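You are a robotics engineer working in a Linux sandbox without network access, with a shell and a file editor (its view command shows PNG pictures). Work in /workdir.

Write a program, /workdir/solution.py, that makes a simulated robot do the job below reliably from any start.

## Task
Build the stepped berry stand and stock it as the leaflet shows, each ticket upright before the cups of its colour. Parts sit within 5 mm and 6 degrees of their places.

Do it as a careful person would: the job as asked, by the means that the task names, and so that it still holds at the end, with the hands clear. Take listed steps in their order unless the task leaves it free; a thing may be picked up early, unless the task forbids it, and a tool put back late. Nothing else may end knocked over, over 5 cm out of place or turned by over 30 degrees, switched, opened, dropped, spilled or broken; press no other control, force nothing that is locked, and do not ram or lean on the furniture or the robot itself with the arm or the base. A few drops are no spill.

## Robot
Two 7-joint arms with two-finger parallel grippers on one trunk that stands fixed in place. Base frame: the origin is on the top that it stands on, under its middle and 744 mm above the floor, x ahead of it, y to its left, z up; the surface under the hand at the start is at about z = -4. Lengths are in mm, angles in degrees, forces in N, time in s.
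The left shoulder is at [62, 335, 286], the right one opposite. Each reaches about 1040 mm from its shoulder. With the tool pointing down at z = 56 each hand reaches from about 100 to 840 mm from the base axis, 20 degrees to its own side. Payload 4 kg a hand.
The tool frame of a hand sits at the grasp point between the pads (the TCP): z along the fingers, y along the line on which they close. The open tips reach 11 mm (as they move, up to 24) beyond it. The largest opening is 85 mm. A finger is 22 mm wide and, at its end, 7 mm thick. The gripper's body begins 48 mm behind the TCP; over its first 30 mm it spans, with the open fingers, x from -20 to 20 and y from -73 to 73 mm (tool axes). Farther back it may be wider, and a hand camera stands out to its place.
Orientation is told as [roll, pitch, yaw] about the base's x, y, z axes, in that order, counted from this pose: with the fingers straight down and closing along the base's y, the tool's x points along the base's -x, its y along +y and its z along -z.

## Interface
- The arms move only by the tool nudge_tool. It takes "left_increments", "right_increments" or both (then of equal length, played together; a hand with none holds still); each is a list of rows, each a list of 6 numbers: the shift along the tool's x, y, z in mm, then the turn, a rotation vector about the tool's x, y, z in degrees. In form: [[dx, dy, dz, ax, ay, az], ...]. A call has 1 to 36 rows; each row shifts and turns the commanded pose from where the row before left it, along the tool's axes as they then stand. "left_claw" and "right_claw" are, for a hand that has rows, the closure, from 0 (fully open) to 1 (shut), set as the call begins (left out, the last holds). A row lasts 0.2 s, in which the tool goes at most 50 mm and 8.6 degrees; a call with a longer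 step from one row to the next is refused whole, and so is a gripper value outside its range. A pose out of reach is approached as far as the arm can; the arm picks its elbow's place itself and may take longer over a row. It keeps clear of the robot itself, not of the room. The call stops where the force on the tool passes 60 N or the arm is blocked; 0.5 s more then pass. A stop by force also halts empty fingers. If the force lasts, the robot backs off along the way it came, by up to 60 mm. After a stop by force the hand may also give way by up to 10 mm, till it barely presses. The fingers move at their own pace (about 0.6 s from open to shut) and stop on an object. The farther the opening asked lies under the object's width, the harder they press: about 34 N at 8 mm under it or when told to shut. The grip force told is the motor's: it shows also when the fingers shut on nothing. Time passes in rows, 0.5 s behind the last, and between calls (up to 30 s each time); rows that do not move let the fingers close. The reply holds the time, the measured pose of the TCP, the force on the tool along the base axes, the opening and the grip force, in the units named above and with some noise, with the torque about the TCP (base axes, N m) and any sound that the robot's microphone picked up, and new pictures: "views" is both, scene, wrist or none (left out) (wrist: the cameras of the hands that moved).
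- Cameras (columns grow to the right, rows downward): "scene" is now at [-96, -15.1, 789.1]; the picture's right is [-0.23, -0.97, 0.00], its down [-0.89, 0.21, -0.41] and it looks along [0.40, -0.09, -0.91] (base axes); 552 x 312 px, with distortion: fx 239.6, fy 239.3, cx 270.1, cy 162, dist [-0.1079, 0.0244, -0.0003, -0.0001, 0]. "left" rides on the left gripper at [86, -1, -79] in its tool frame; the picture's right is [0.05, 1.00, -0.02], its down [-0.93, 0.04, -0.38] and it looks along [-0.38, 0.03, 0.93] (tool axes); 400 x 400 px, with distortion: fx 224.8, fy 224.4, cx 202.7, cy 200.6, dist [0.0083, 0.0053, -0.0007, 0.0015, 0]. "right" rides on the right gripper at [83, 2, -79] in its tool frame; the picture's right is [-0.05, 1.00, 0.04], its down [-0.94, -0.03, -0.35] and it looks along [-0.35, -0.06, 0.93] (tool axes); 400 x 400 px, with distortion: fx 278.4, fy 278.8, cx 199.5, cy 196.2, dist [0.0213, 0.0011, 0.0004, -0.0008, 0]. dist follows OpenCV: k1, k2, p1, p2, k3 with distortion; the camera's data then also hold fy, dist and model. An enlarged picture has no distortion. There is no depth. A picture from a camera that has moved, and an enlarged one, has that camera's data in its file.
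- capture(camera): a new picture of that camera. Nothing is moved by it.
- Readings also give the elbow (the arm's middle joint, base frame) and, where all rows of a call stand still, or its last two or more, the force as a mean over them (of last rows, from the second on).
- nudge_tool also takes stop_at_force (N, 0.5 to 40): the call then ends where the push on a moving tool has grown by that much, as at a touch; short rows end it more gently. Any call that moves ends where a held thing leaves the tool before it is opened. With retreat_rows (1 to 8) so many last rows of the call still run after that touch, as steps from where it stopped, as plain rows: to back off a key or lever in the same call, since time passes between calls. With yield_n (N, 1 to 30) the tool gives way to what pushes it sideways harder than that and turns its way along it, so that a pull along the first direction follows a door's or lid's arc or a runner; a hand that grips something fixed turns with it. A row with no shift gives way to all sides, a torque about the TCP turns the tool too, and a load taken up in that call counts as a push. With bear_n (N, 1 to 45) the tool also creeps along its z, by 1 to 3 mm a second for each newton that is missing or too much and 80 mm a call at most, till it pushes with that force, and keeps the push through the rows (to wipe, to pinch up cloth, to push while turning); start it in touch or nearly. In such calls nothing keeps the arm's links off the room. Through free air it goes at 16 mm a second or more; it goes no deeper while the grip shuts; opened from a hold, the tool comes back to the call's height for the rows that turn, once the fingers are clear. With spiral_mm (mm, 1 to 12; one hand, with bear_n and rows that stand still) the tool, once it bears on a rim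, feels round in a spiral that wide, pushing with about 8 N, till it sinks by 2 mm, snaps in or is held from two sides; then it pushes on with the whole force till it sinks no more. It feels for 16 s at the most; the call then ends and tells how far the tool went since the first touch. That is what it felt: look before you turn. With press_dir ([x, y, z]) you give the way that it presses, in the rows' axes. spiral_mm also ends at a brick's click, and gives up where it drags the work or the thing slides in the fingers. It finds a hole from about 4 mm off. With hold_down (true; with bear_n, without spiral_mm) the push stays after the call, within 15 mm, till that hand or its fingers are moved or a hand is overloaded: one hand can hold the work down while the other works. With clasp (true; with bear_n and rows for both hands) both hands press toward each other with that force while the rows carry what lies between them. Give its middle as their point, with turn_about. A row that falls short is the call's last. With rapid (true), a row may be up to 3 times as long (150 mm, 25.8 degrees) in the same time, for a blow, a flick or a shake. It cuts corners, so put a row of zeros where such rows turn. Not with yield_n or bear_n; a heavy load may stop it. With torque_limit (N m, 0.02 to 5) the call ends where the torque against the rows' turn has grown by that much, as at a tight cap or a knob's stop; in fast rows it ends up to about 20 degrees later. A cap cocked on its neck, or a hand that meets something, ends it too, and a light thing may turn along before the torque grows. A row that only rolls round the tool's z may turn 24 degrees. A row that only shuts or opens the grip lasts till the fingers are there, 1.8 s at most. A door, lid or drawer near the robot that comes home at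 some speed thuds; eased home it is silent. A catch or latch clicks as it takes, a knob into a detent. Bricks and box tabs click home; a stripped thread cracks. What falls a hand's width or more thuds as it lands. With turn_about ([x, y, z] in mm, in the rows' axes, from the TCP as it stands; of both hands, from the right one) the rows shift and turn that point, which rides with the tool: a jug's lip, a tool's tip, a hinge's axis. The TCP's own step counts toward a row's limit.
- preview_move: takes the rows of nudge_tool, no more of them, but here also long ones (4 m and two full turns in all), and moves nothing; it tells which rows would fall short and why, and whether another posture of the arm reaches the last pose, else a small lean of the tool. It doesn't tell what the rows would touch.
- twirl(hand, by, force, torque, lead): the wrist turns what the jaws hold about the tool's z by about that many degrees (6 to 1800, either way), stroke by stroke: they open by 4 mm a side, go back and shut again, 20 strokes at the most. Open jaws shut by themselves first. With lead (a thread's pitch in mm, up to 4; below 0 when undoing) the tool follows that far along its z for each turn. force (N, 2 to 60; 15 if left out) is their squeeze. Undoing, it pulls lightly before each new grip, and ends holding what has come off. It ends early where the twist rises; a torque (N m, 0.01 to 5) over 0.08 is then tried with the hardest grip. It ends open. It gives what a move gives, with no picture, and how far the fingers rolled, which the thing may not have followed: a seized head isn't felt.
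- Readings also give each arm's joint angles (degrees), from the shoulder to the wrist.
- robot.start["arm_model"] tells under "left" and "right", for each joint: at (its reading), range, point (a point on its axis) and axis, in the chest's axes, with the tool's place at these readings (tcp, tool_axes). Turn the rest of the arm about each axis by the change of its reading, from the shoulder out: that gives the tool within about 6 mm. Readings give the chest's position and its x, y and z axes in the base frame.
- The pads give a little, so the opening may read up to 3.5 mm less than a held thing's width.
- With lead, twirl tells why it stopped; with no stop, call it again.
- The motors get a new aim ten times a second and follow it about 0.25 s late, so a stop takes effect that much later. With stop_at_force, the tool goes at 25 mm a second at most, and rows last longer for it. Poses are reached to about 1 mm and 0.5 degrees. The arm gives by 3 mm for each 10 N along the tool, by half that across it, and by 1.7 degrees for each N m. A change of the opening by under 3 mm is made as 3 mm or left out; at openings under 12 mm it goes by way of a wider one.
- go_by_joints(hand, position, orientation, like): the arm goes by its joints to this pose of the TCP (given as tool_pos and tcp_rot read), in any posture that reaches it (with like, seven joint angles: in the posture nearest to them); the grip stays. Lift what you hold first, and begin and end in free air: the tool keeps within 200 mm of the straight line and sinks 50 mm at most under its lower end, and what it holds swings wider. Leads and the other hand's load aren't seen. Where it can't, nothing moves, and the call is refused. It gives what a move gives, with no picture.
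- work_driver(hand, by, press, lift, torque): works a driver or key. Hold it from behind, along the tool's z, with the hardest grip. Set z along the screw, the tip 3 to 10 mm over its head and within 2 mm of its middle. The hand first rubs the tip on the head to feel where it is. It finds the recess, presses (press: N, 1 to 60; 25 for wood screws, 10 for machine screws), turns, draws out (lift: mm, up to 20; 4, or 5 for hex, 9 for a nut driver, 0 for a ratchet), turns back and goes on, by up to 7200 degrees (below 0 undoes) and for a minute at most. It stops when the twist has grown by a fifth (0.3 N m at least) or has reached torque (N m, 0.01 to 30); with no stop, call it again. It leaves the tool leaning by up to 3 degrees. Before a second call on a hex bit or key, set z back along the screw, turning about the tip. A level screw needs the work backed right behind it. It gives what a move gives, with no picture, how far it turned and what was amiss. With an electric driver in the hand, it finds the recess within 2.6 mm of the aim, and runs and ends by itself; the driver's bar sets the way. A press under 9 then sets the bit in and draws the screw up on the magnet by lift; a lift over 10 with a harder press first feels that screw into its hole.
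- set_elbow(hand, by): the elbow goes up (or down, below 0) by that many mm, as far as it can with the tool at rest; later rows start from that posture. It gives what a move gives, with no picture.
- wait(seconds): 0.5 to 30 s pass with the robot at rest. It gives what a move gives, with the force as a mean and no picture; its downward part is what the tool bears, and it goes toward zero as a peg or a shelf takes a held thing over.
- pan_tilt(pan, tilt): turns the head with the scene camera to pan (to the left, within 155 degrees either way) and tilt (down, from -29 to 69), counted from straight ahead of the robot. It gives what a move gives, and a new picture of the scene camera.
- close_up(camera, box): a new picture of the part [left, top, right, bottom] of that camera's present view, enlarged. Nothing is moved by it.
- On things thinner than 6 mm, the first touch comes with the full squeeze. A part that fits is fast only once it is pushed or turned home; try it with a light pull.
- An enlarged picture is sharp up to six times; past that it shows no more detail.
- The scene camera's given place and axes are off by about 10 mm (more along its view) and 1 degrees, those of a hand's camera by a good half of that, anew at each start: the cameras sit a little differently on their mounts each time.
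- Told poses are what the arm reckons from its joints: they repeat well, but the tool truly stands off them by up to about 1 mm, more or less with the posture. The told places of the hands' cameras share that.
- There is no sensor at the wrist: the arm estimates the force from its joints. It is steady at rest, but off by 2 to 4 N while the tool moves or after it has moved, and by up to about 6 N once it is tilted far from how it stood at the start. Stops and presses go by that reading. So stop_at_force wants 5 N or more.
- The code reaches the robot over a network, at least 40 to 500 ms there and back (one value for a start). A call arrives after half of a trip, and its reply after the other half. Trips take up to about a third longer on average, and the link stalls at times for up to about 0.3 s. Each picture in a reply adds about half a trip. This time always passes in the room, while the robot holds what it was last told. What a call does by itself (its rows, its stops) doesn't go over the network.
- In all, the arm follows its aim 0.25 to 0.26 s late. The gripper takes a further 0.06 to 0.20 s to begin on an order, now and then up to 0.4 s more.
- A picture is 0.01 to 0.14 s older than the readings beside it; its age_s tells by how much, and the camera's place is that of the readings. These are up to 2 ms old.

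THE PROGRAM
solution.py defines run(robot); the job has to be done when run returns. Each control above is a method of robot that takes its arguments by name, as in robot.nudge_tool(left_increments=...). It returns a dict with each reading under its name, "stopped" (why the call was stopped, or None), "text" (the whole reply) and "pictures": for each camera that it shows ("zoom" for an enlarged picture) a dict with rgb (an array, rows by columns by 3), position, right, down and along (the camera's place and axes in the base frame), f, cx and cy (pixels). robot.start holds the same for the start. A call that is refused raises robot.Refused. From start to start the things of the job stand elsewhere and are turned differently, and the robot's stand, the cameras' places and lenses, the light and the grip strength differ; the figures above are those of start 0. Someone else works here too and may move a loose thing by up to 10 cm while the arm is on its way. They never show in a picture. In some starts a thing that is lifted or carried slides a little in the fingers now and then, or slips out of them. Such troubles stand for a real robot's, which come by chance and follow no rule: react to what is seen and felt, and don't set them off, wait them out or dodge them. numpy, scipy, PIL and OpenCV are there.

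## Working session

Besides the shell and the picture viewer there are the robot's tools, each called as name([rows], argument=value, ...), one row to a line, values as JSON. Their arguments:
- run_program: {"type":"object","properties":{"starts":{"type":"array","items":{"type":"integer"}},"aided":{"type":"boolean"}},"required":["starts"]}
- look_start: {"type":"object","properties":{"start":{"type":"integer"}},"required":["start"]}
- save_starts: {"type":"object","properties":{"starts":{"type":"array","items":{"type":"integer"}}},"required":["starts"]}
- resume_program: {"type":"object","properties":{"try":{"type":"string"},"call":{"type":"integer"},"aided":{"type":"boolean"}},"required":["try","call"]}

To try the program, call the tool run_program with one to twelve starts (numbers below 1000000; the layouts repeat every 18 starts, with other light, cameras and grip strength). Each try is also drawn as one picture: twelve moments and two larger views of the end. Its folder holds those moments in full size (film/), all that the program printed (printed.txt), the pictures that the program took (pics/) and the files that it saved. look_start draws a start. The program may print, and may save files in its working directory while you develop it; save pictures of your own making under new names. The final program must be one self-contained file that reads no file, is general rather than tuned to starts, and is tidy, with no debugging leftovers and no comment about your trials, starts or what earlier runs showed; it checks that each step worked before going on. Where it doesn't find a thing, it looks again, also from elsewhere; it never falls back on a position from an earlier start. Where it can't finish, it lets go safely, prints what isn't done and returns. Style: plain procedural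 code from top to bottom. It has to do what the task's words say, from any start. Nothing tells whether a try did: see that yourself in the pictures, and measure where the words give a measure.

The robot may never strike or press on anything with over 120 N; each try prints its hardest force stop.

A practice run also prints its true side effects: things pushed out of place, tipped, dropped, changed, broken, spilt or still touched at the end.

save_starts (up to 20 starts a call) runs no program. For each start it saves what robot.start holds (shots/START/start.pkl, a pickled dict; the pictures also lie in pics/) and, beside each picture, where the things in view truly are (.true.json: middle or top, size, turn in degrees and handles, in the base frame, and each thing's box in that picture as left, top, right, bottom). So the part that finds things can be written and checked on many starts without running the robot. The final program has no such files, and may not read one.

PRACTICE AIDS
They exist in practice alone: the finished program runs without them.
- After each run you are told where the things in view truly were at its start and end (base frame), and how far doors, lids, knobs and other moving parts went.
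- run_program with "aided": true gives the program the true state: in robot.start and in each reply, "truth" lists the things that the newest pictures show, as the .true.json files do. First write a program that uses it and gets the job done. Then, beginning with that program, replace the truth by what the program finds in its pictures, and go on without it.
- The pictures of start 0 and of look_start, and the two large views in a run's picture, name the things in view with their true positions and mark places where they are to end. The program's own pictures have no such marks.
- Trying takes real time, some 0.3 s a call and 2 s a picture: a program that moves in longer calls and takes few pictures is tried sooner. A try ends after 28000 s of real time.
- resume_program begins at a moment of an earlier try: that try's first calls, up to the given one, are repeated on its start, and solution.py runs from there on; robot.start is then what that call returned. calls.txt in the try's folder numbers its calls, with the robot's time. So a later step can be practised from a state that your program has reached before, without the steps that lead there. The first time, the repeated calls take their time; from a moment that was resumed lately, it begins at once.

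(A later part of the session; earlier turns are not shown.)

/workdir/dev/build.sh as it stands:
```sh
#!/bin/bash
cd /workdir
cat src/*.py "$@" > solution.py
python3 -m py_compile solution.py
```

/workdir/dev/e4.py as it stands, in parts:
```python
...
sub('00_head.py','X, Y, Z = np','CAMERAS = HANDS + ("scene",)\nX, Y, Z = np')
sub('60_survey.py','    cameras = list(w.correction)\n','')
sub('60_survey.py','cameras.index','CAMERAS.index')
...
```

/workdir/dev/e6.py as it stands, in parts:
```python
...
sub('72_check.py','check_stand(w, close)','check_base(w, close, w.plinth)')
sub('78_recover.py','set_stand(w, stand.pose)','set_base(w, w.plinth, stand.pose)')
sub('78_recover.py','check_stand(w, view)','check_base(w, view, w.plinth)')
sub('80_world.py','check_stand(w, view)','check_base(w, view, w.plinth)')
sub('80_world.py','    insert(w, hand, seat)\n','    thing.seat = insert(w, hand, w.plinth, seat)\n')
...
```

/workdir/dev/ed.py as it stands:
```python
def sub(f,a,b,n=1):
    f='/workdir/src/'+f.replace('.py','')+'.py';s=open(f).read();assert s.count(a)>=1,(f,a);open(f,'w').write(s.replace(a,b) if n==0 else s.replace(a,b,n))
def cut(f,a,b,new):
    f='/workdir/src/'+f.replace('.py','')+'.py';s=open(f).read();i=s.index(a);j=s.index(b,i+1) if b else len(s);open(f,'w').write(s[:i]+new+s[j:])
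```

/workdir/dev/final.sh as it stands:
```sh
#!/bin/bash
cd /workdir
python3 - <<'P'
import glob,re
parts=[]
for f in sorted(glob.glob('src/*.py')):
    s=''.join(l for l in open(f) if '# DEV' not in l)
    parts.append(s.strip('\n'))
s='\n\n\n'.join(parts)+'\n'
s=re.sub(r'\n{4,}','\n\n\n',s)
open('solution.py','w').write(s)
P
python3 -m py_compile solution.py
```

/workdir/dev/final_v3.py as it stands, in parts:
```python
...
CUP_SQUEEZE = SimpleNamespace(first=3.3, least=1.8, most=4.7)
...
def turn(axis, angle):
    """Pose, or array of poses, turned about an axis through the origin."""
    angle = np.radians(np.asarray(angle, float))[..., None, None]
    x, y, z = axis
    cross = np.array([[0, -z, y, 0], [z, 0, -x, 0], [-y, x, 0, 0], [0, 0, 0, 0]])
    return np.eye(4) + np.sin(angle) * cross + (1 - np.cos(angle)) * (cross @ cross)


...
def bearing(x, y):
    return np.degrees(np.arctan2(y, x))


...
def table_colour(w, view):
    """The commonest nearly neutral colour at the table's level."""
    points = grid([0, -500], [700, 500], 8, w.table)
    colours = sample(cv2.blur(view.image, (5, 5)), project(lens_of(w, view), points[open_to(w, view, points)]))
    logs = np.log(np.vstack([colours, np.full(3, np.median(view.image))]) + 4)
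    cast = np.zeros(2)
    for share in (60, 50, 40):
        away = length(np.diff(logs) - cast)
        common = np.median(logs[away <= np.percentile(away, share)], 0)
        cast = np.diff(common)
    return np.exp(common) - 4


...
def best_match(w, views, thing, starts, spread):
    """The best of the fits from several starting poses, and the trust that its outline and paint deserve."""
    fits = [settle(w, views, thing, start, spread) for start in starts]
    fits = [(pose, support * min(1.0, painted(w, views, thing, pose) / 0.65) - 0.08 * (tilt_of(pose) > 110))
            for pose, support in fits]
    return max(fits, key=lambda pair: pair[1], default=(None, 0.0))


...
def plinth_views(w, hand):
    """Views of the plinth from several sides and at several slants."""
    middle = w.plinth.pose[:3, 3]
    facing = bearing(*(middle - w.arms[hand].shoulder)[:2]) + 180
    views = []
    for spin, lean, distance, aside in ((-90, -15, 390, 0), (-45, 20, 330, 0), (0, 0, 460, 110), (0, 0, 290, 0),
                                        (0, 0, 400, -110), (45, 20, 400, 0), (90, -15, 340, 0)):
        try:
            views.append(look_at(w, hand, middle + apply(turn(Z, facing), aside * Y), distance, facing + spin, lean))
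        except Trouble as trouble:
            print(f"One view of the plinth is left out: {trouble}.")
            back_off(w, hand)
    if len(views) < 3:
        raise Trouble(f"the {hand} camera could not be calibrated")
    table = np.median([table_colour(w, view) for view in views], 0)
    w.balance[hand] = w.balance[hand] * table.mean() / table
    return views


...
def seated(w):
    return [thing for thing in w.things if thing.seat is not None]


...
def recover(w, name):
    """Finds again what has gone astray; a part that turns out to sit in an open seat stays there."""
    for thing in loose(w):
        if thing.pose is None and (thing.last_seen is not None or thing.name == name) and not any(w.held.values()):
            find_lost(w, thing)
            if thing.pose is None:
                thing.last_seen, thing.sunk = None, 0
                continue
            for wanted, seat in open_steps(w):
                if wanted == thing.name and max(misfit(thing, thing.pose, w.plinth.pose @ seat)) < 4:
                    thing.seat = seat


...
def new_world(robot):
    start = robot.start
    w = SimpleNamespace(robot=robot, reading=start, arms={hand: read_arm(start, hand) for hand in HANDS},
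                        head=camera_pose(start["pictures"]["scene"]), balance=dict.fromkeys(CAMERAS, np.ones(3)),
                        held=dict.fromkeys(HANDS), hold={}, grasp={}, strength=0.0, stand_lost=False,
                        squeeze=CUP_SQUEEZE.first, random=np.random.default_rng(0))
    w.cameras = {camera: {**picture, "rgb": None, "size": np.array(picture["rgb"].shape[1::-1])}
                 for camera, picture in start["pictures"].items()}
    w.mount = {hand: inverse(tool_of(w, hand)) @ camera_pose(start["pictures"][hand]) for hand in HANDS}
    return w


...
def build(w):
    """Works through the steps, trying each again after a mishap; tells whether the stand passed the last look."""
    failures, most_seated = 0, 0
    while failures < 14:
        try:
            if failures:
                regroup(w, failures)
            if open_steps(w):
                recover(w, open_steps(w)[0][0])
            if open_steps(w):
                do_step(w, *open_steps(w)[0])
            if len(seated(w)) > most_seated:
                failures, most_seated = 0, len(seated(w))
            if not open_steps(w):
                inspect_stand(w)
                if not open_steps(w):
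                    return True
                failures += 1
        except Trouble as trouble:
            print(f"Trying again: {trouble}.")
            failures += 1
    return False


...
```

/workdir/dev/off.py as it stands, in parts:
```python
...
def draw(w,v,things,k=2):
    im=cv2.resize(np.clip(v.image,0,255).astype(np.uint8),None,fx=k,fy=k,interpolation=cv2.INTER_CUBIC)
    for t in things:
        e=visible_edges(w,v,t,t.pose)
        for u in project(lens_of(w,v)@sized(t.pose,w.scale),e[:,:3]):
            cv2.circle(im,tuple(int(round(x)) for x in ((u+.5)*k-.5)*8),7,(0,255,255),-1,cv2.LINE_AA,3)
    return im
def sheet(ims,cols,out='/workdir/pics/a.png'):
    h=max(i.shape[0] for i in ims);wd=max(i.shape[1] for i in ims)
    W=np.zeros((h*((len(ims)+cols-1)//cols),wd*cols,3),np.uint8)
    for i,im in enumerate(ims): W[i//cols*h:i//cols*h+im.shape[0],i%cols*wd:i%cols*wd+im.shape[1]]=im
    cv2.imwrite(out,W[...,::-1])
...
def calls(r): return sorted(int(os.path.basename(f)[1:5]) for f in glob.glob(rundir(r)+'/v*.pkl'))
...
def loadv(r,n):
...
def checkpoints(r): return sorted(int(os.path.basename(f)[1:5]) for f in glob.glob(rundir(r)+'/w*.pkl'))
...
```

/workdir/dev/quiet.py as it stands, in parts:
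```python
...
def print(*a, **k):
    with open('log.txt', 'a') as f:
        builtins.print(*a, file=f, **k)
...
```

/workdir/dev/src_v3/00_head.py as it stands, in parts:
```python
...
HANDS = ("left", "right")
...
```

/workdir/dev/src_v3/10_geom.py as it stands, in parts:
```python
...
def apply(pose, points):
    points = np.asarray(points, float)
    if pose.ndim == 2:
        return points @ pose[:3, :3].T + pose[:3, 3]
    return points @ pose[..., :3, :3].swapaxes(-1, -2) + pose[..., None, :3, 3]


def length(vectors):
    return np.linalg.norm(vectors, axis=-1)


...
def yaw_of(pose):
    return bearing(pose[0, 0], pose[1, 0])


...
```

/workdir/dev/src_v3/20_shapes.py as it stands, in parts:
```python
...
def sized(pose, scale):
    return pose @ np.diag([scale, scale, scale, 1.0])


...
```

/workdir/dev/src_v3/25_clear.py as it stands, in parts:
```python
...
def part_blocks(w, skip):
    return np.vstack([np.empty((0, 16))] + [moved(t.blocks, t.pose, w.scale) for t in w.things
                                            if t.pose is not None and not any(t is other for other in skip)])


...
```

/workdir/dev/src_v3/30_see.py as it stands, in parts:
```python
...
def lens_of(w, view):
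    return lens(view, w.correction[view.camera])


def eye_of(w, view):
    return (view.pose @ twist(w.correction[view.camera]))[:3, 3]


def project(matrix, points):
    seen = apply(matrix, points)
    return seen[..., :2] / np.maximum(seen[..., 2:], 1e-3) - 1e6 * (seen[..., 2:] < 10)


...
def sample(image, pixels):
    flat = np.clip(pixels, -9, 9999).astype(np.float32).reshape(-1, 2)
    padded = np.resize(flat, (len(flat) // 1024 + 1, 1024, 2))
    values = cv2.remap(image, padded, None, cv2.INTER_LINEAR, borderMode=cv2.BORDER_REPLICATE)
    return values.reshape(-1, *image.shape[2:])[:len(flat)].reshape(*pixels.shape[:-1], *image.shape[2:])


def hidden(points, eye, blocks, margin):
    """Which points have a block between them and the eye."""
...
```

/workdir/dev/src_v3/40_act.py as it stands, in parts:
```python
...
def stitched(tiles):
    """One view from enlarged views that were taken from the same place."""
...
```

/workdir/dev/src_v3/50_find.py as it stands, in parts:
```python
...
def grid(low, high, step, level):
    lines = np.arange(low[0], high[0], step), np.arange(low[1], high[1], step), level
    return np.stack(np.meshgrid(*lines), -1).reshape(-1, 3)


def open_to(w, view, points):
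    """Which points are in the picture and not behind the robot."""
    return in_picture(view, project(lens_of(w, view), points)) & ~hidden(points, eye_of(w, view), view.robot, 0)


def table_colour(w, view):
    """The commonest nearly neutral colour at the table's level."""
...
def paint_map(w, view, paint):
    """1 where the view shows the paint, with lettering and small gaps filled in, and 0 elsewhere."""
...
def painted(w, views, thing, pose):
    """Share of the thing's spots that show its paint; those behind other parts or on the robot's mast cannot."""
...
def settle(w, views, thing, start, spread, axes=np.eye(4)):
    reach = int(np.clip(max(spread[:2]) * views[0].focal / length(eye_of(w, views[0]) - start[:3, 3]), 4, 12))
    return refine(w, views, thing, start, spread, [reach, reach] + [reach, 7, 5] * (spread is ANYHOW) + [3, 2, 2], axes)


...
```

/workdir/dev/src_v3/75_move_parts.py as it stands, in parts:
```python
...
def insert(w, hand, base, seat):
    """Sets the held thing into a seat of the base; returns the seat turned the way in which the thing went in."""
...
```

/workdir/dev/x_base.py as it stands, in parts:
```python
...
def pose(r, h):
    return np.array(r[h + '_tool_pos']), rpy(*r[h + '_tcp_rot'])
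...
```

```bash
cd /workdir && dev/build.sh && cat > /tmp/a.py <<'E'
import sys; sys.path.insert(0,'/workdir/dev')
from off import *
r='076'; ns=calls(r); print(ns[-5:])
w,v=loadv(r,ns[-1])
sides=[t for t in w.things if t.kind=='side']
for t in sides:
    print(t.pose[:3,3],yaw_of(t.pose))
    p,s=settle(w,[v],t,t.pose,[4,4,.1,.1,.1,2]); print('  ',p[:3,3],yaw_of(p),s,painted(w,[v],t,p))
    sp=apply(sized(p,w.scale),t.spots); c=sample(cv2.GaussianBlur(v.image,(0,0),1),project(lens_of(w,v),sp)); print(c.mean(1)/table_colour(w,v).mean()); l=np.log(c+4); print(length(np.diff(l)))
print(table_colour(w,v))
im=draw(w,v,sides,1); m=(paint_map(w,v,'white')[...,None]*np.ones(3)*255).astype(np.uint8)
sheet([im,m],2)
E
python3 /tmp/a.py
```

```text
[69, 72, 77, 78, 83]
[607.36 253.35  -5.54] 62.58076109324556
   [607.81 253.59  -5.53] 62.770889005059786 0.9915254237288136 0.15307992788461539
[1.94 1.73 1.41 1.35 1.92 1.68 1.29 1.39 2.06 1.98 0.98 1.13]
[0.23 0.23 0.22 0.23 0.24 0.22 0.14 0.22 0.23 0.23 0.16 0.12]
[559.86 278.    -5.61] 62.765543998969605
   [560.24 278.17  -5.61] 62.72349561607747 0.9368932038834952 0.05384615384615384
[2.03 1.92 1.87 1.79 2.1  2.01 1.93 1.89 2.13 2.03 1.27 2.18]
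[0.23 0.22 0.23 0.23 0.23 0.23 0.23 0.24 0.24 0.24 0.15 0.24]
[49.62 61.56 67.72]
```

View /workdir/pics/a.png

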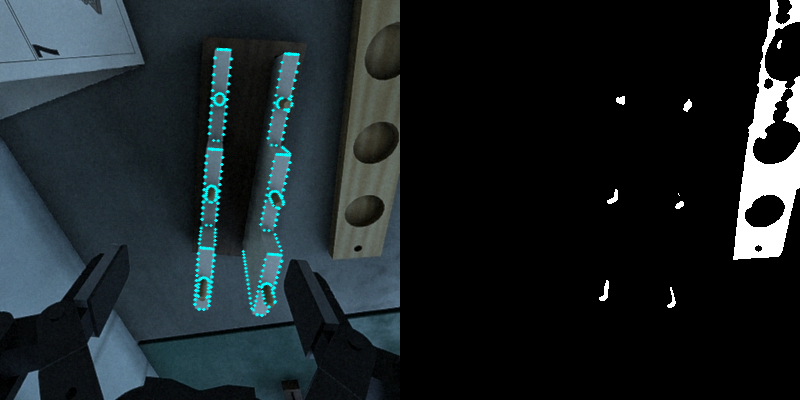

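```bash
cd /workdir && cat src/25_clear.py | sed -n 1,75p; ls -d runs/*/ | while read d; do [ -n "$(ls $d | grep -m1 '^w0')" ] && echo -n "$(basename $d | sed 's/start//') "; done
```

```text
# ---------------------------------------------------------------- clearance

def beads(blocks, size):
    """Balls (place, radius) that cover the surfaces of blocks."""
    found = []
    for b in blocks:
        half = b[12:15] + b[15]
        radius = min(half.min(), max(size, b[15]))
        inner = half - radius
        lines = [np.linspace(-h, h, int(np.ceil(2 * h / (1.3 * max(radius, size)))) + 1) for h in inner]
        grid = np.stack(np.meshgrid(*lines), -1).reshape(-1, 3)
        grid = grid[(np.abs(grid) >= inner - 1e-6).any(1)]
        found.append(np.c_[grid @ b[:9].reshape(3, 3) + b[9:12], np.full(len(grid), radius)])
    return np.vstack(found)


def block_distances(points, blocks):
    return length(np.maximum(np.abs(within_blocks(points, blocks)) - blocks[:, 12:15], 0)) - blocks[:, 15]


def clearance(points, radii, blocks):
    """Least distance of each row of balls from the blocks."""
    least = np.full(len(points), 200.0)
    if not len(points) or not len(blocks):
        return least
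    middles = points.mean(1)
    spans = (length(points - middles[:, None]) + radii).max(1)
    for b, near in zip(blocks, block_distances(middles, blocks).T - spans < 60):
        if near.any():
            over = np.abs((points[near] - b[9:12]) @ b[:9].reshape(3, 3).T) - b[12:15]
            away = length(np.maximum(over, 0)) + np.minimum(over.max(-1), 0) - b[15] - radii
            least[near] = np.minimum(least[near], away.min(1))
    return least


def swollen(blocks, by):
    return blocks + np.r_[np.zeros(15), by]


def other_hand(hand):
    return HANDS[hand == "left"]


def part_blocks(w, skip):
    return np.vstack([np.empty((0, 16))] + [moved(t.blocks, t.pose, w.scale) for t in w.things
                                            if t.pose is not None and not any(t is other for other in skip)])


def surroundings(w, skip=()):
    return np.vstack([block([-400, -1500, -500], [1500, 1500, w.table]), *w.room.values(), part_blocks(w, skip)])


def own_column(w, hand):
    shoulder = w.arms[hand].shoulder
    return np.array([rod(shoulder * [1, 1, 0], shoulder, 54), rod(shoulder - 40 * Z, shoulder, 72)])


def hand_room(w, hand, tools, balls, skip=()):
    """Clearance of balls that ride on the tool, for each of its poses."""
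    blocks = np.vstack([surroundings(w, skip), swollen(arm_blocks(w, other_hand(hand)), 30), own_column(w, hand),
                        swollen(mast_blocks(), 6)])
    return clearance(apply(tools, balls[:, :3]), balls[:, 3], blocks)


def limb_room(w, hand, joints, skip=()):
    """Clearance of upper arm, forearm and wrist for each posture."""
    _, places, _ = chain(w.arms[hand], joints)
    points = np.concatenate([np.linspace(places[:, a], places[:, b], count, axis=1)[:, first:]
                             for a, b, count, first in ((1, 3, 10, 3), (3, 5, 8, 1), (5, 6, 5, 1))], 1)
    blocks = np.vstack([surroundings(w, skip), swollen(arm_blocks(w, other_hand(hand)), 20),
                        swollen(mast_blocks(), 20)])
    return np.minimum(clearance(points, np.repeat([58, 52, 42], [7, 7, 4]), blocks),
                      clearance(points[:, 12:], 44, own_column(w, hand)))


010_2 011_0 011_1 011_3 011_4 011_5 011_6 012_1 012_4 012_6 019_0 019_1 019_3 019_4 019_5 019_6 020_1 020_10 020_11 020_12 020_3 020_7 020_8 021_10 021_13 021_14 021_15 021_16 021_17 021_2 021_5 021_7 021_8 021_9 023_13 023_14 023_15 023_4 023_5 023_8 030_15 031_15 032_15 033_15 034_15 035_72 035_73 035_74 035_75 035_78 035_79 043_73 043_75 043_78 043_79 043_81 043_82 050_100 050_101 050_102 050_103 050_104 057_110 057_114 057_115 057_117 057_119 057_120 057_124 057_125 061_110 061_114 061_120 061_125 062_115 062_119 062_124 062_81 065_1011 068_123457 068_2003 068_2007 070_2007 071_2007 072_2007 073_123457 073_2003 073_3001 073_3004 076_36007 
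```

```bash
cd /workdir && cat > /tmp/b.py <<'E'
import sys; sys.path.insert(0,'/workdir/dev')
from off import *
r='076'
for n in calls(r):
    w,v=loadv(r,n)
    if v.camera in HANDS and (w.balance[v.camera]==1).all():
        pts=grid([0,-500],[700,500],8,w.table); pts=pts[open_to(w,v,pts)]
        h=hidden(pts,eye_of(w,v),part_blocks(w,()),8); h2=hidden(pts,eye_of(w,v),w.room['leaflet'],8)
        l=np.log(sample(cv2.blur(v.image,(5,5)),project(lens_of(w,v),pts))+4)
        print(n,v.camera,'taken',np.diff(np.log(table_colour(w,v)+4)),'plinth',np.median(np.diff(l[h]),0),round(h.mean(),2),'leaflet',np.median(np.diff(l[h2]),0) if h2.any() else None,round(h2.mean(),2),'rest',np.median(np.diff(l[~h&~h2]),0))
E
python3 /tmp/b.py
```

```text
25 left taken [-0.1 -0.1] plinth [-0.09 -0.09] 0.31 leaflet [0.11 0.04] 0.06 rest [0.13 0.05]
28 left taken [-0.1  -0.12] plinth [-0.1 -0.1] 0.41 leaflet [0.11 0.04] 0.09 rest [0.14 0.05]
31 left taken [-0.08 -0.07] plinth [-0.08 -0.07] 0.23 leaflet [0.12 0.04] 0.05 rest [0.15 0.05]
34 left taken [-0.08 -0.07] plinth [-0.06 -0.05] 0.44 leaflet [0.11 0.04] 0.0 rest [0.14 0.05]
37 left taken [-0.07 -0.07] plinth [-0.07 -0.06] 0.29 leaflet [0.12 0.04] 0.05 rest [0.14 0.04]
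40 left taken [-0.1  -0.11] plinth [-0.1 -0.1] 0.28 leaflet [0.12 0.04] 0.09 rest [0.15 0.05]
43 left taken [0.16 0.05] plinth [-0.11 -0.12] 0.37 leaflet [0.12 0.04] 0.01 rest [0.16 0.05]
54 right taken [-0.08 -0.06] plinth [-0.08 -0.05] 0.37 leaflet [0.03 0.  ] 0.01 rest [0.11 0.04]
57 right taken [0.12 0.04] plinth [-0.13 -0.12] 0.52 leaflet [-0.06 -0.16] 0.0 rest [0.12 0.03]
60 right taken [0.13 0.03] plinth [-0.13 -0.12] 0.3 leaflet [0.08 0.03] 0.09 rest [0.12 0.03]
63 right taken [0.12 0.03] plinth [-0.15 -0.14] 0.5 leaflet None 0.0 rest [0.11 0.04]
66 right taken [0.12 0.04] plinth [-0.16 -0.15] 0.33 leaflet None 0.0 rest [0.12 0.03]
69 right taken [0.12 0.03] plinth [-0.15 -0.14] 0.36 leaflet [0.08 0.02] 0.04 rest [0.11 0.03]
72 right taken [0.12 0.03] plinth [-0.16 -0.15] 0.46 leaflet [0.06 0.01] 0.11 rest [0.12 0.03]
```

```bash
cd /workdir && cat > /tmp/c.py <<'E'
import sys; sys.path.insert(0,'/workdir/dev')
from off import *
seen=set()
for d in sorted(glob.glob('runs/*/'))[::-1]:
    r=os.path.basename(d[:-1]); s=r.split('start')[-1]
    if s in seen or not calls(r) or int(r[:3])<20: continue
    out={h:[] for h in HANDS}
    try:
        for n in calls(r)[:30]:
            w,v=loadv(r,n)
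            if v.camera in HANDS and (w.balance[v.camera]==1).all() and 'leaflet' in w.room:
                pts=grid([0,-500],[700,500],8,w.table); pts=pts[open_to(w,v,pts)]
                h=hidden(pts,eye_of(w,v),part_blocks(w,()),8); h2=hidden(pts,eye_of(w,v),w.room['leaflet'],8)
                l=np.diff(np.log(sample(cv2.blur(v.image,(5,5)),project(lens_of(w,v),pts))+4))
                out[v.camera].append(np.r_[np.diff(np.log(table_colour(w,v)+4)),np.median(l[~h&~h2],0),np.median(l[h],0),np.median(l[h2&~h],0) if (h2&~h).mean()>.03 else [np.nan]*2])
    except Exception as e: print(r,e); continue
    if not out['left']: continue
    seen.add(s)
    print(s.ljust(7),*[' '.join('%3d'%round(100*x) if x==x else '  -' for x in np.nanmedian(out[h],0))+' |' for h in HANDS], np.round(-100*np.diff(np.log(w.balance['scene']))))
E
python3 -W ignore /tmp/c.py
```

```text
36007    -8  -7  14   5  -9  -9  12   4 |  12   3  12   3 -15 -14   8   2 | [17.  6.]
3004    -10  -5 -10  -5 -31 -20 -10  -5 |  -8   0  -8   0 -30 -14  -9   1 | [-11.  -5.]
3001      0  -9   0 -10 -23 -24  -4  -9 |  -2 -11  -2 -11 -26 -27  -5 -10 | [ -2. -10.]
2003      8   6   8   6 -21 -10   4   6 |   7   2   7   2 -23 -16   3   2 | [7. 4.]
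123457    0  -1   0  -2 -25 -28  -2  -3 |  -2  -2  -2  -2 -27 -30  -4  -4 | [ 1. -2.]
2007      2   3   1   3 -20 -17   0   2 |   3   4   2   3 -22 -20   0   2 | [7. 5.]
1011      0  -3   0  -3 -30 -19  -3  -3 |  -1  -4  -1  -4 -30 -20  -3  -4 | [-9. -6.]
125      -1   4  -2   4 -26 -17  -4   3 |  -5   3  -5   3 -32 -21  -8   2 | [-3.  1.]
124       1  -5   1  -5 -20 -24  -1  -5 |   1  -5   1  -5 -21 -25  -2  -5 | [7. 1.]
120       6  -4   5  -3 -18 -18   6  -4 |   5  -4   5  -4 -20 -21   4  -4 | [ 6. -2.]
119      14   1  13   2  -9 -14  10  -1 |  13   0  12   0 -12 -17   9  -3 | [10. -2.]
117       4   1   3   2 -20  -8   1   2 |   2  -3   2  -3 -23 -15   0  -4 | [2. 1.]
115      -6   7  -6   7 -29  -6  -7   7 |   3  11   2  11 -21  -2   1  11 | [-5.  6.]
114       8  -6   8  -6 -15 -32   5  -6 |   9  -4   9  -4 -15 -31   5  -5 | [ 9. -5.]
110       6   5   6   4 -19 -10   4   4 |  10   5   9   4 -16 -10   7   4 | [3. 3.]
104       0  -6   0  -6 -20 -19  -1  -6 |   0  -4   1  -3 -21 -19  -1  -4 | [ 3. -4.]
103       0  -5   0  -5 -24 -20  -2  -5 |   2  -1   2  -2 -22 -17   0  -1 | [-1. -6.]
102       3   0   2  -1 -21 -19  -1  -1 |   1  -3   0  -4 -25 -24  -3  -3 | [ 8. -1.]
101       4  -5   4  -4 -21 -18   1  -5 |   9  -1   9  -1 -18 -17   6  -2 | [ 2. -7.]
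100       3   4   1   3 -24 -11   1   4 |   5   5   4   4 -21  -9   3   6 | [3. 3.]
82       -4   9  -4   9 -26  -4  -8   8 | -12   1 -12   1 -35 -13 -15   0 | [-5.  8.]
81        7  -1   7  -1 -20 -16   2  -2 |  13   3  13   3 -17 -14   7   2 | [17.  3.]
79        9   5   8   5 -18 -12   5   5 |   6   3   5   3 -22 -15   2   3 | [7. 3.]
78        3  -8   2  -8 -21 -23   0  -8 |   6  -7   5  -7 -20 -24   3  -7 | [ 4. -8.]
75        6   1   6   0 -17 -19   3   0 |  -1  -3  -1  -3 -24 -23  -4  -3 | [ 2. -2.]
73        5  -9   4 -10 -17 -26   4 -10 |  10  -8  10  -9 -11 -24   8  -9 | [  9. -10.]
74        9  13  10  14 -11 -12   8  11 |   7  11   7  11 -15 -17   5   7 | [ 7. 12.]
72        5  -2   5  -2 -19 -18   3  -3 |   9  -3   8  -3 -17 -20   6  -4 | [9. 2.]
8         5   4   5   4 -20 -11   2   3 |  -1  -1  -1  -1 -29 -19  -4  -2 | [-2. -3.]
5        19   8  19   8 -10 -11  16   7 |   5  -3   5  -4 -25 -25   2  -4 | [ 8. -1.]
4         3  -6   2  -7 -19 -21   1  -8 |   4  -6   4  -6 -18 -22   3  -8 | [ 6. -5.]
15       -3   0  -6   1 -34 -13  -7   2 |   0   2  -1   2 -29 -11  -4   3 | [-1.  1.]
14        9   7   9   6 -13 -12   6   5 |   9   7   9   7 -16 -14   5   5 | [15.  7.]
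13        0  -4  -1  -5 -27 -19  -2  -5 |   2  -2   2  -2 -25 -16   1  -2 | [-1. -5.]
9         1   3   0   3 -18 -13  -1   2 |  -1   5  -1   5 -22 -15  -3   3 | [-0.  4.]
7        -9  -4  -9  -4 -36 -26  -9  -5 |  -5  -3  -6  -3 -34 -26  -6  -4 | [-11.  -5.]
2         8   8   8   7 -14 -15   5   7 |  -1   6  -1   6 -25 -20  -4   6 | [-3. -1.]
17        3  12   3  11 -20  -4   0   9 |   3  13   3  12 -22  -5  -1  10 | [ 7. 14.]
16        2   2   1   2 -21 -14  -3   0 |   2   6   2   6 -22 -12  -3   4 | [4. 7.]
10        1  -3   0  -5 -27 -25  -1  -3 |   6  -1   5  -2 -22 -24   4  -1 | [2. 0.]
3         7   9   7   8 -21  -7   3   8 |   5   7   5   6 -22  -8   3   6 | [8. 9.]
12        1  -6   0  -7 -23 -23  -2  -8 |  -3  -6  -3  -6 -27 -24  -5  -7 | [-4. -5.]
11        3  -2   3  -2 -22 -15   1  -3 |   2  -3   2  -3 -24 -18   0  -3 | [7. 2.]
1         1  -6   0  -7 -23 -23  -2  -8 |  -3  -6  -3  -6 -27 -24  -5  -7 | [-4. -5.]
```

```bash
cd /workdir && ls shots | tr '\n' ' '; cat > /tmp/d.py <<'E'
import sys; sys.path.insert(0,'/workdir/dev')
from off import *
seen=set()
for d in sorted(glob.glob('runs/*/'))[::-1]:
    r=os.path.basename(d[:-1]); s=r.split('start')[-1]
    if s in seen or not calls(r) or int(r[:3])<20: continue
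    vs=[loadv(r,n) for n in calls(r)[:9]]
    if len(vs)<9 or any(v.camera!='scene' for _,v in vs) or (vs[0][0].balance['scene']!=1).any(): continue
    seen.add(s)
    w=vs[0][0]; v=stitched([v for _,v in vs])
    w2,_=loadv(r,calls(r)[9])
    pts=grid([0,-500],[700,500],8,w.table); pts=pts[open_to(w,v,pts)]
    c=sample(cv2.blur(v.image,(5,5)),project(lens_of(w,v),pts)); l=np.diff(np.log(c+4))
    h=hidden(pts,eye_of(w,v),part_blocks(w2,()),8); h2=hidden(pts,eye_of(w,v),w2.room['leaflet'],8)
    f=lambda x:' '.join('%3d'%round(100*y) for y in x)
    print(s.ljust(7),f(np.diff(np.log(table_colour(w,v)+4))),'|',f(np.median(l,0)),'|',f(np.median(l[~h&~h2],0)),'|',round(table_colour(w,v).mean()),round(np.median(c.mean(1))),round(np.median(c.mean(1)[~h&~h2])),end='\n' if len(seen)%2==0 else '    ##   ')
E
python3 -W ignore /tmp/d.py
```

```text
0 1 10 11 12 123457 13 14 15 16 17 18 19 2 20 21 22 23 24 25 26 27 28 29 3 30 31 32 33 34 35 36 4 5 54 6 7 78 8 9 36007    16   6 |  14   5 |  15   5 | 62 57 59    ##   3004    -11  -5 | -11  -5 | -11  -5 | 69 60 62
3001     -2  -9 |  -2  -9 |  -2  -9 | 70 66 67    ##   2003      7   4 |   6   4 |   7   4 | 72 67 68
123457    1  -2 |   0  -3 |   1  -2 | 64 59 61    ##   2007      7   4 |   5   5 |   6   5 | 56 53 53
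1011     -8  -6 | -10  -6 |  -9  -6 | 69 65 68    ##   125      -3   1 |  -4   1 |  -3   1 | 71 64 66
124       7   1 |   7   1 |   7   1 | 73 68 70    ##   120       6  -2 |   5  -2 |   5  -2 | 52 52 50
119      10  -2 |   8  -2 |   9  -2 | 67 65 65    ##   117       2   1 |   1   1 |   2   1 | 71 65 67
115      -5   6 |  -5   4 |  -5   5 | 89 73 78    ##   114       9  -4 |   8  -5 |   9  -5 | 93 85 86
110       3   3 |   2   1 |   3   2 | 61 55 57    ##   104       3  -4 |   2  -5 |   2  -5 | 65 62 62
103      -1  -6 |  -2  -6 |  -1  -6 | 72 69 71    ##   102       8  -1 |   6  -1 |   7  -1 | 61 61 61
101       2  -6 |   1  -7 |   2  -7 | 53 52 52    ##   100       3   3 |   1   1 |   2   1 | 69 61 65
82       -5   7 |  -7   6 |  -6   7 | 53 49 52    ##   81       16   3 |  15   2 |  16   2 | 53 51 51
79        6   3 |   5   2 |   6   2 | 65 60 62    ##   78        4  -7 |   3  -8 |   4  -8 | 65 65 63
75        2  -2 |   0  -3 |   1  -2 | 82 78 81    ##   73        8  -9 |   7 -10 |   8 -10 | 64 60 62
74        7  12 |   6  10 |   7  11 | 67 66 69    ##   72        8   1 |   7   0 |   8   1 | 53 53 52
8        -2  -3 |  -4  -4 |  -3  -4 | 78 73 75    ##   5         8  -1 |   7  -1 |   7  -1 | 73 69 70
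4         6  -5 |   5  -6 |   6  -5 | 60 57 59    ##   15       -1   1 |  -5  -1 |  -4   0 | 69 63 67
14       14   7 |  13   7 |  14   7 | 76 71 72    ##   13       -1  -5 |  -2  -6 |  -2  -6 | 64 62 63
9         0   3 |  -1   3 |   0   3 | 78 72 73    ##   7       -10  -5 | -11  -6 | -10  -5 | 80 68 71
2        -3  -1 |  -4  -1 |  -3  -1 | 64 60 63    ##   17        6  13 |   5  11 |   6  13 | 64 60 63
16        3   7 |   3   6 |   3   7 | 80 75 77    ##   10        2   0 |   1  -2 |   2  -2 | 69 62 65
3         7   9 |   6   7 |   7   7 | 80 75 78    ##   12       -4  -5 |  -4  -6 |  -4  -6 | 82 71 75
11        6   2 |   6   1 |   6   1 | 79 73 75    ##   1        -4  -5 |  -4  -6 |  -4  -6 | 82 71 75
```

```bash
cd /workdir && python3 - <<'E'
import sys; sys.path.insert(0,'dev')
from ed import *
sub('50_find','''    """The commonest nearly neutral colour at the table's level."""
    points = grid([0, -500], [700, 500], 8, w.table)
    colours = sample(cv2.blur(view.image, (5, 5)), project(lens_of(w, view), points[open_to(w, view, points)]))
''','''    """The commonest nearly neutral colour at the table's level, leaving out the known parts."""
    points = grid([0, -500], [700, 500], 8, w.table)
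    points = points[open_to(w, view, points)]
    points = points[~hidden(points, eye_of(w, view), part_blocks(w, ()), 8)]
    colours = sample(cv2.blur(view.image, (5, 5)), project(lens_of(w, view), points))
''')
sub('60_survey','''    """Views of the plinth from several sides and at several slants."""
    middle = w.plinth.pose[:3, 3]
    facing = bearing(*(middle - w.arms[hand].shoulder)[:2]) + 180
    views = []
''','''    """Views of the plinth from several sides and at several slants; they also set the camera's white balance."""
    middle = w.plinth.pose[:3, 3]
    facing = bearing(*(middle - w.arms[hand].shoulder)[:2]) + 180
    views, w.balance[hand] = [], w.balance["scene"]
''')
sub('78_recover','''                thing.last_seen, thing.sunk = None, 0
''','''                thing.last_seen, thing.sunk = None, 0
                w.vain_searches += 1
''')
sub('80_world','''squeeze=CUP_SQUEEZE.first, random''','''squeeze=CUP_SQUEEZE.first, vain_searches=0, random''')
sub('80_world','''    while failures < 14:
''','''    while failures < 14 and w.vain_searches < 4:
''')
sub('80_world','''                failures, most_seated = 0, len(seated(w))
''','''                failures, w.vain_searches, most_seated = 0, 0, len(seated(w))
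''')
E
dev/build.sh; cat > /tmp/e.py <<'E'
import sys; sys.path.insert(0,'/workdir/dev')
from off import *
import importlib.util
sp=importlib.util.spec_from_file_location('old','/workdir/dev/final_v3.py'); O=importlib.util.module_from_spec(sp); sp.loader.exec_module(O)
# empty-sample robustness, and old against new trust of racked sides in hand views
seen=set(); rows=[]
for d in sorted(glob.glob('runs/*/'))[::-1]:
    r=os.path.basename(d[:-1]); s=r.split('start')[-1]
    if s in seen or not calls(r) or int(r[:3])<35 or not checkpoints(r): continue
    for n in [n for n in calls(r) if n>checkpoints(r)[0]][:1]:
        w,v=loadv(r,n); out=[]
        for t in w.things:
            if t.kind=='side' and t.pose is not None and t.seat is None:
                for M in (O,S):
                    v.maps={}; out.append(M.best_match(w,[v],t,[t.pose],[4,4,.1,.1,.1,2])[1]); out.append(M.painted(w,[v],t,t.pose))
        if out: seen.add(s); print(s.ljust(7),np.array(out),round(O.table_colour(w,v).mean()),round(table_colour(w,v).mean()))
v.pose=v.pose@turn(X,180); print(table_colour(w,v))
E
python3 -W ignore /tmp/e.py
```

```text
36007   [0.23 0.14 0.42 0.28 0.08 0.05 0.15 0.13] 60 39
3004    [0.99 0.79 0.99 0.79 0.95 0.9  0.95 0.9 ] 89 83
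3001    [0.99 0.82 0.99 0.82 0.88 0.97 0.88 0.97] 78 78
2003    [0.95 0.8  0.95 0.8  0.84 0.9  0.84 0.9 ] 66 67
123457  [0.98 0.82 0.98 0.82 0.91 0.92 0.91 0.92] 66 75
2007    [0.88 0.98 0.88 0.98 0.93 0.82 0.93 0.82] 57 61
1011    [0.87 0.9  0.87 0.9  0.99 0.81 0.99 0.81] 75 59
81      [0.87 0.9  0.87 0.9  0.94 0.82 0.94 0.82] 70 70
124     [1.   0.79 1.   0.79 0.95 0.94 0.95 0.94] 92 90
119     [0.89 0.9  0.89 0.9  0.91 0.75 0.91 0.75] 84 37
115     [0.88 0.57 0.89 0.59 0.87 0.9  0.87 0.9 ] 109 105
125     [0.94 0.82 0.94 0.71 0.81 0.98 0.81 0.98] 101 110
120     [0.87 0.97 0.87 0.97 0.94 0.82 0.94 0.82] 82 73
114     [0.91 0.67 0.91 0.69 0.97 0.82 0.97 0.82] 126 123
110     [0.88 0.75 0.88 0.75 0.86 0.9  0.86 0.9 ] 89 75
117     [0.93 0.82 0.93 0.82 0.83 0.9  0.83 0.9 ] 74 84
104     [0.  0.7 0.  0.7 0.  0.7 0.  0.7] 63 60
103     [0.  0.7 0.  0.7 0.  0.7 0.  0.7] 60 59
102     [0.  0.7 0.  0.7 0.  0.7 0.  0.7] 68 66
101     [0.  0.7 0.  0.7 0.  0.7 0.  0.7] 53 52
100     [0.  0.7 0.  0.7 0.  0.7 0.  0.7] 90 97
82      [0.96 0.82 0.96 0.82 0.86 0.9  0.86 0.9 ] 68 58
79      [0.88 0.9  0.88 0.9  0.94 0.82 0.94 0.82] 65 50
78      [0.94 0.98 0.94 0.98 0.98 0.82 0.98 0.82] 73 65
75      [0.98 0.82 0.98 0.82 0.88 0.98 0.88 0.98] 80 62
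73      [0.92 0.91 0.92 0.91 1.   0.82 1.   0.82] 88 85
74      [0.88 0.81 0.83 0.64 0.91 0.81 0.91 0.81] 71 77
72      [0.88 0.59 0.98 0.82 0.89 0.95 0.89 0.95] 68 45
[43. 43. 43.]
```

```bash
cd /workdir && dev/final.sh && cp solution.py dev/final_v4.py && rm -rf dev/src_v4 && cp -r src dev/src_v4 && diff dev/final_v3.py solution.py; awk 'length>120' solution.py | wc -l; grep -nE "DEV|open\(|pickle|truth" solution.py
```

```text
918c918
<     """The commonest nearly neutral colour at the table's level."""
---
>     """The commonest nearly neutral colour at the table's level, leaving out the known parts."""
920c920,922
<     colours = sample(cv2.blur(view.image, (5, 5)), project(lens_of(w, view), points[open_to(w, view, points)]))
---
>     points = points[open_to(w, view, points)]
>     points = points[~hidden(points, eye_of(w, view), part_blocks(w, ()), 8)]
>     colours = sample(cv2.blur(view.image, (5, 5)), project(lens_of(w, view), points))
1222c1224
<     """Views of the plinth from several sides and at several slants."""
---
>     """Views of the plinth from several sides and at several slants; they also set the camera's white balance."""
1225c1227
<     views = []
---
>     views, w.balance[hand] = [], w.balance["scene"]
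2199a2202
>                 w.vain_searches += 1
2228c2231
<                         squeeze=CUP_SQUEEZE.first, random=np.random.default_rng(0))
---
>                         squeeze=CUP_SQUEEZE.first, vain_searches=0, random=np.random.default_rng(0))
2278c2281
<     while failures < 14:
---
>     while failures < 14 and w.vain_searches < 4:
2287c2290
<                 failures, most_seated = 0, len(seated(w))
---
>                 failures, w.vain_searches, most_seated = 0, 0, len(seated(w))
0
```

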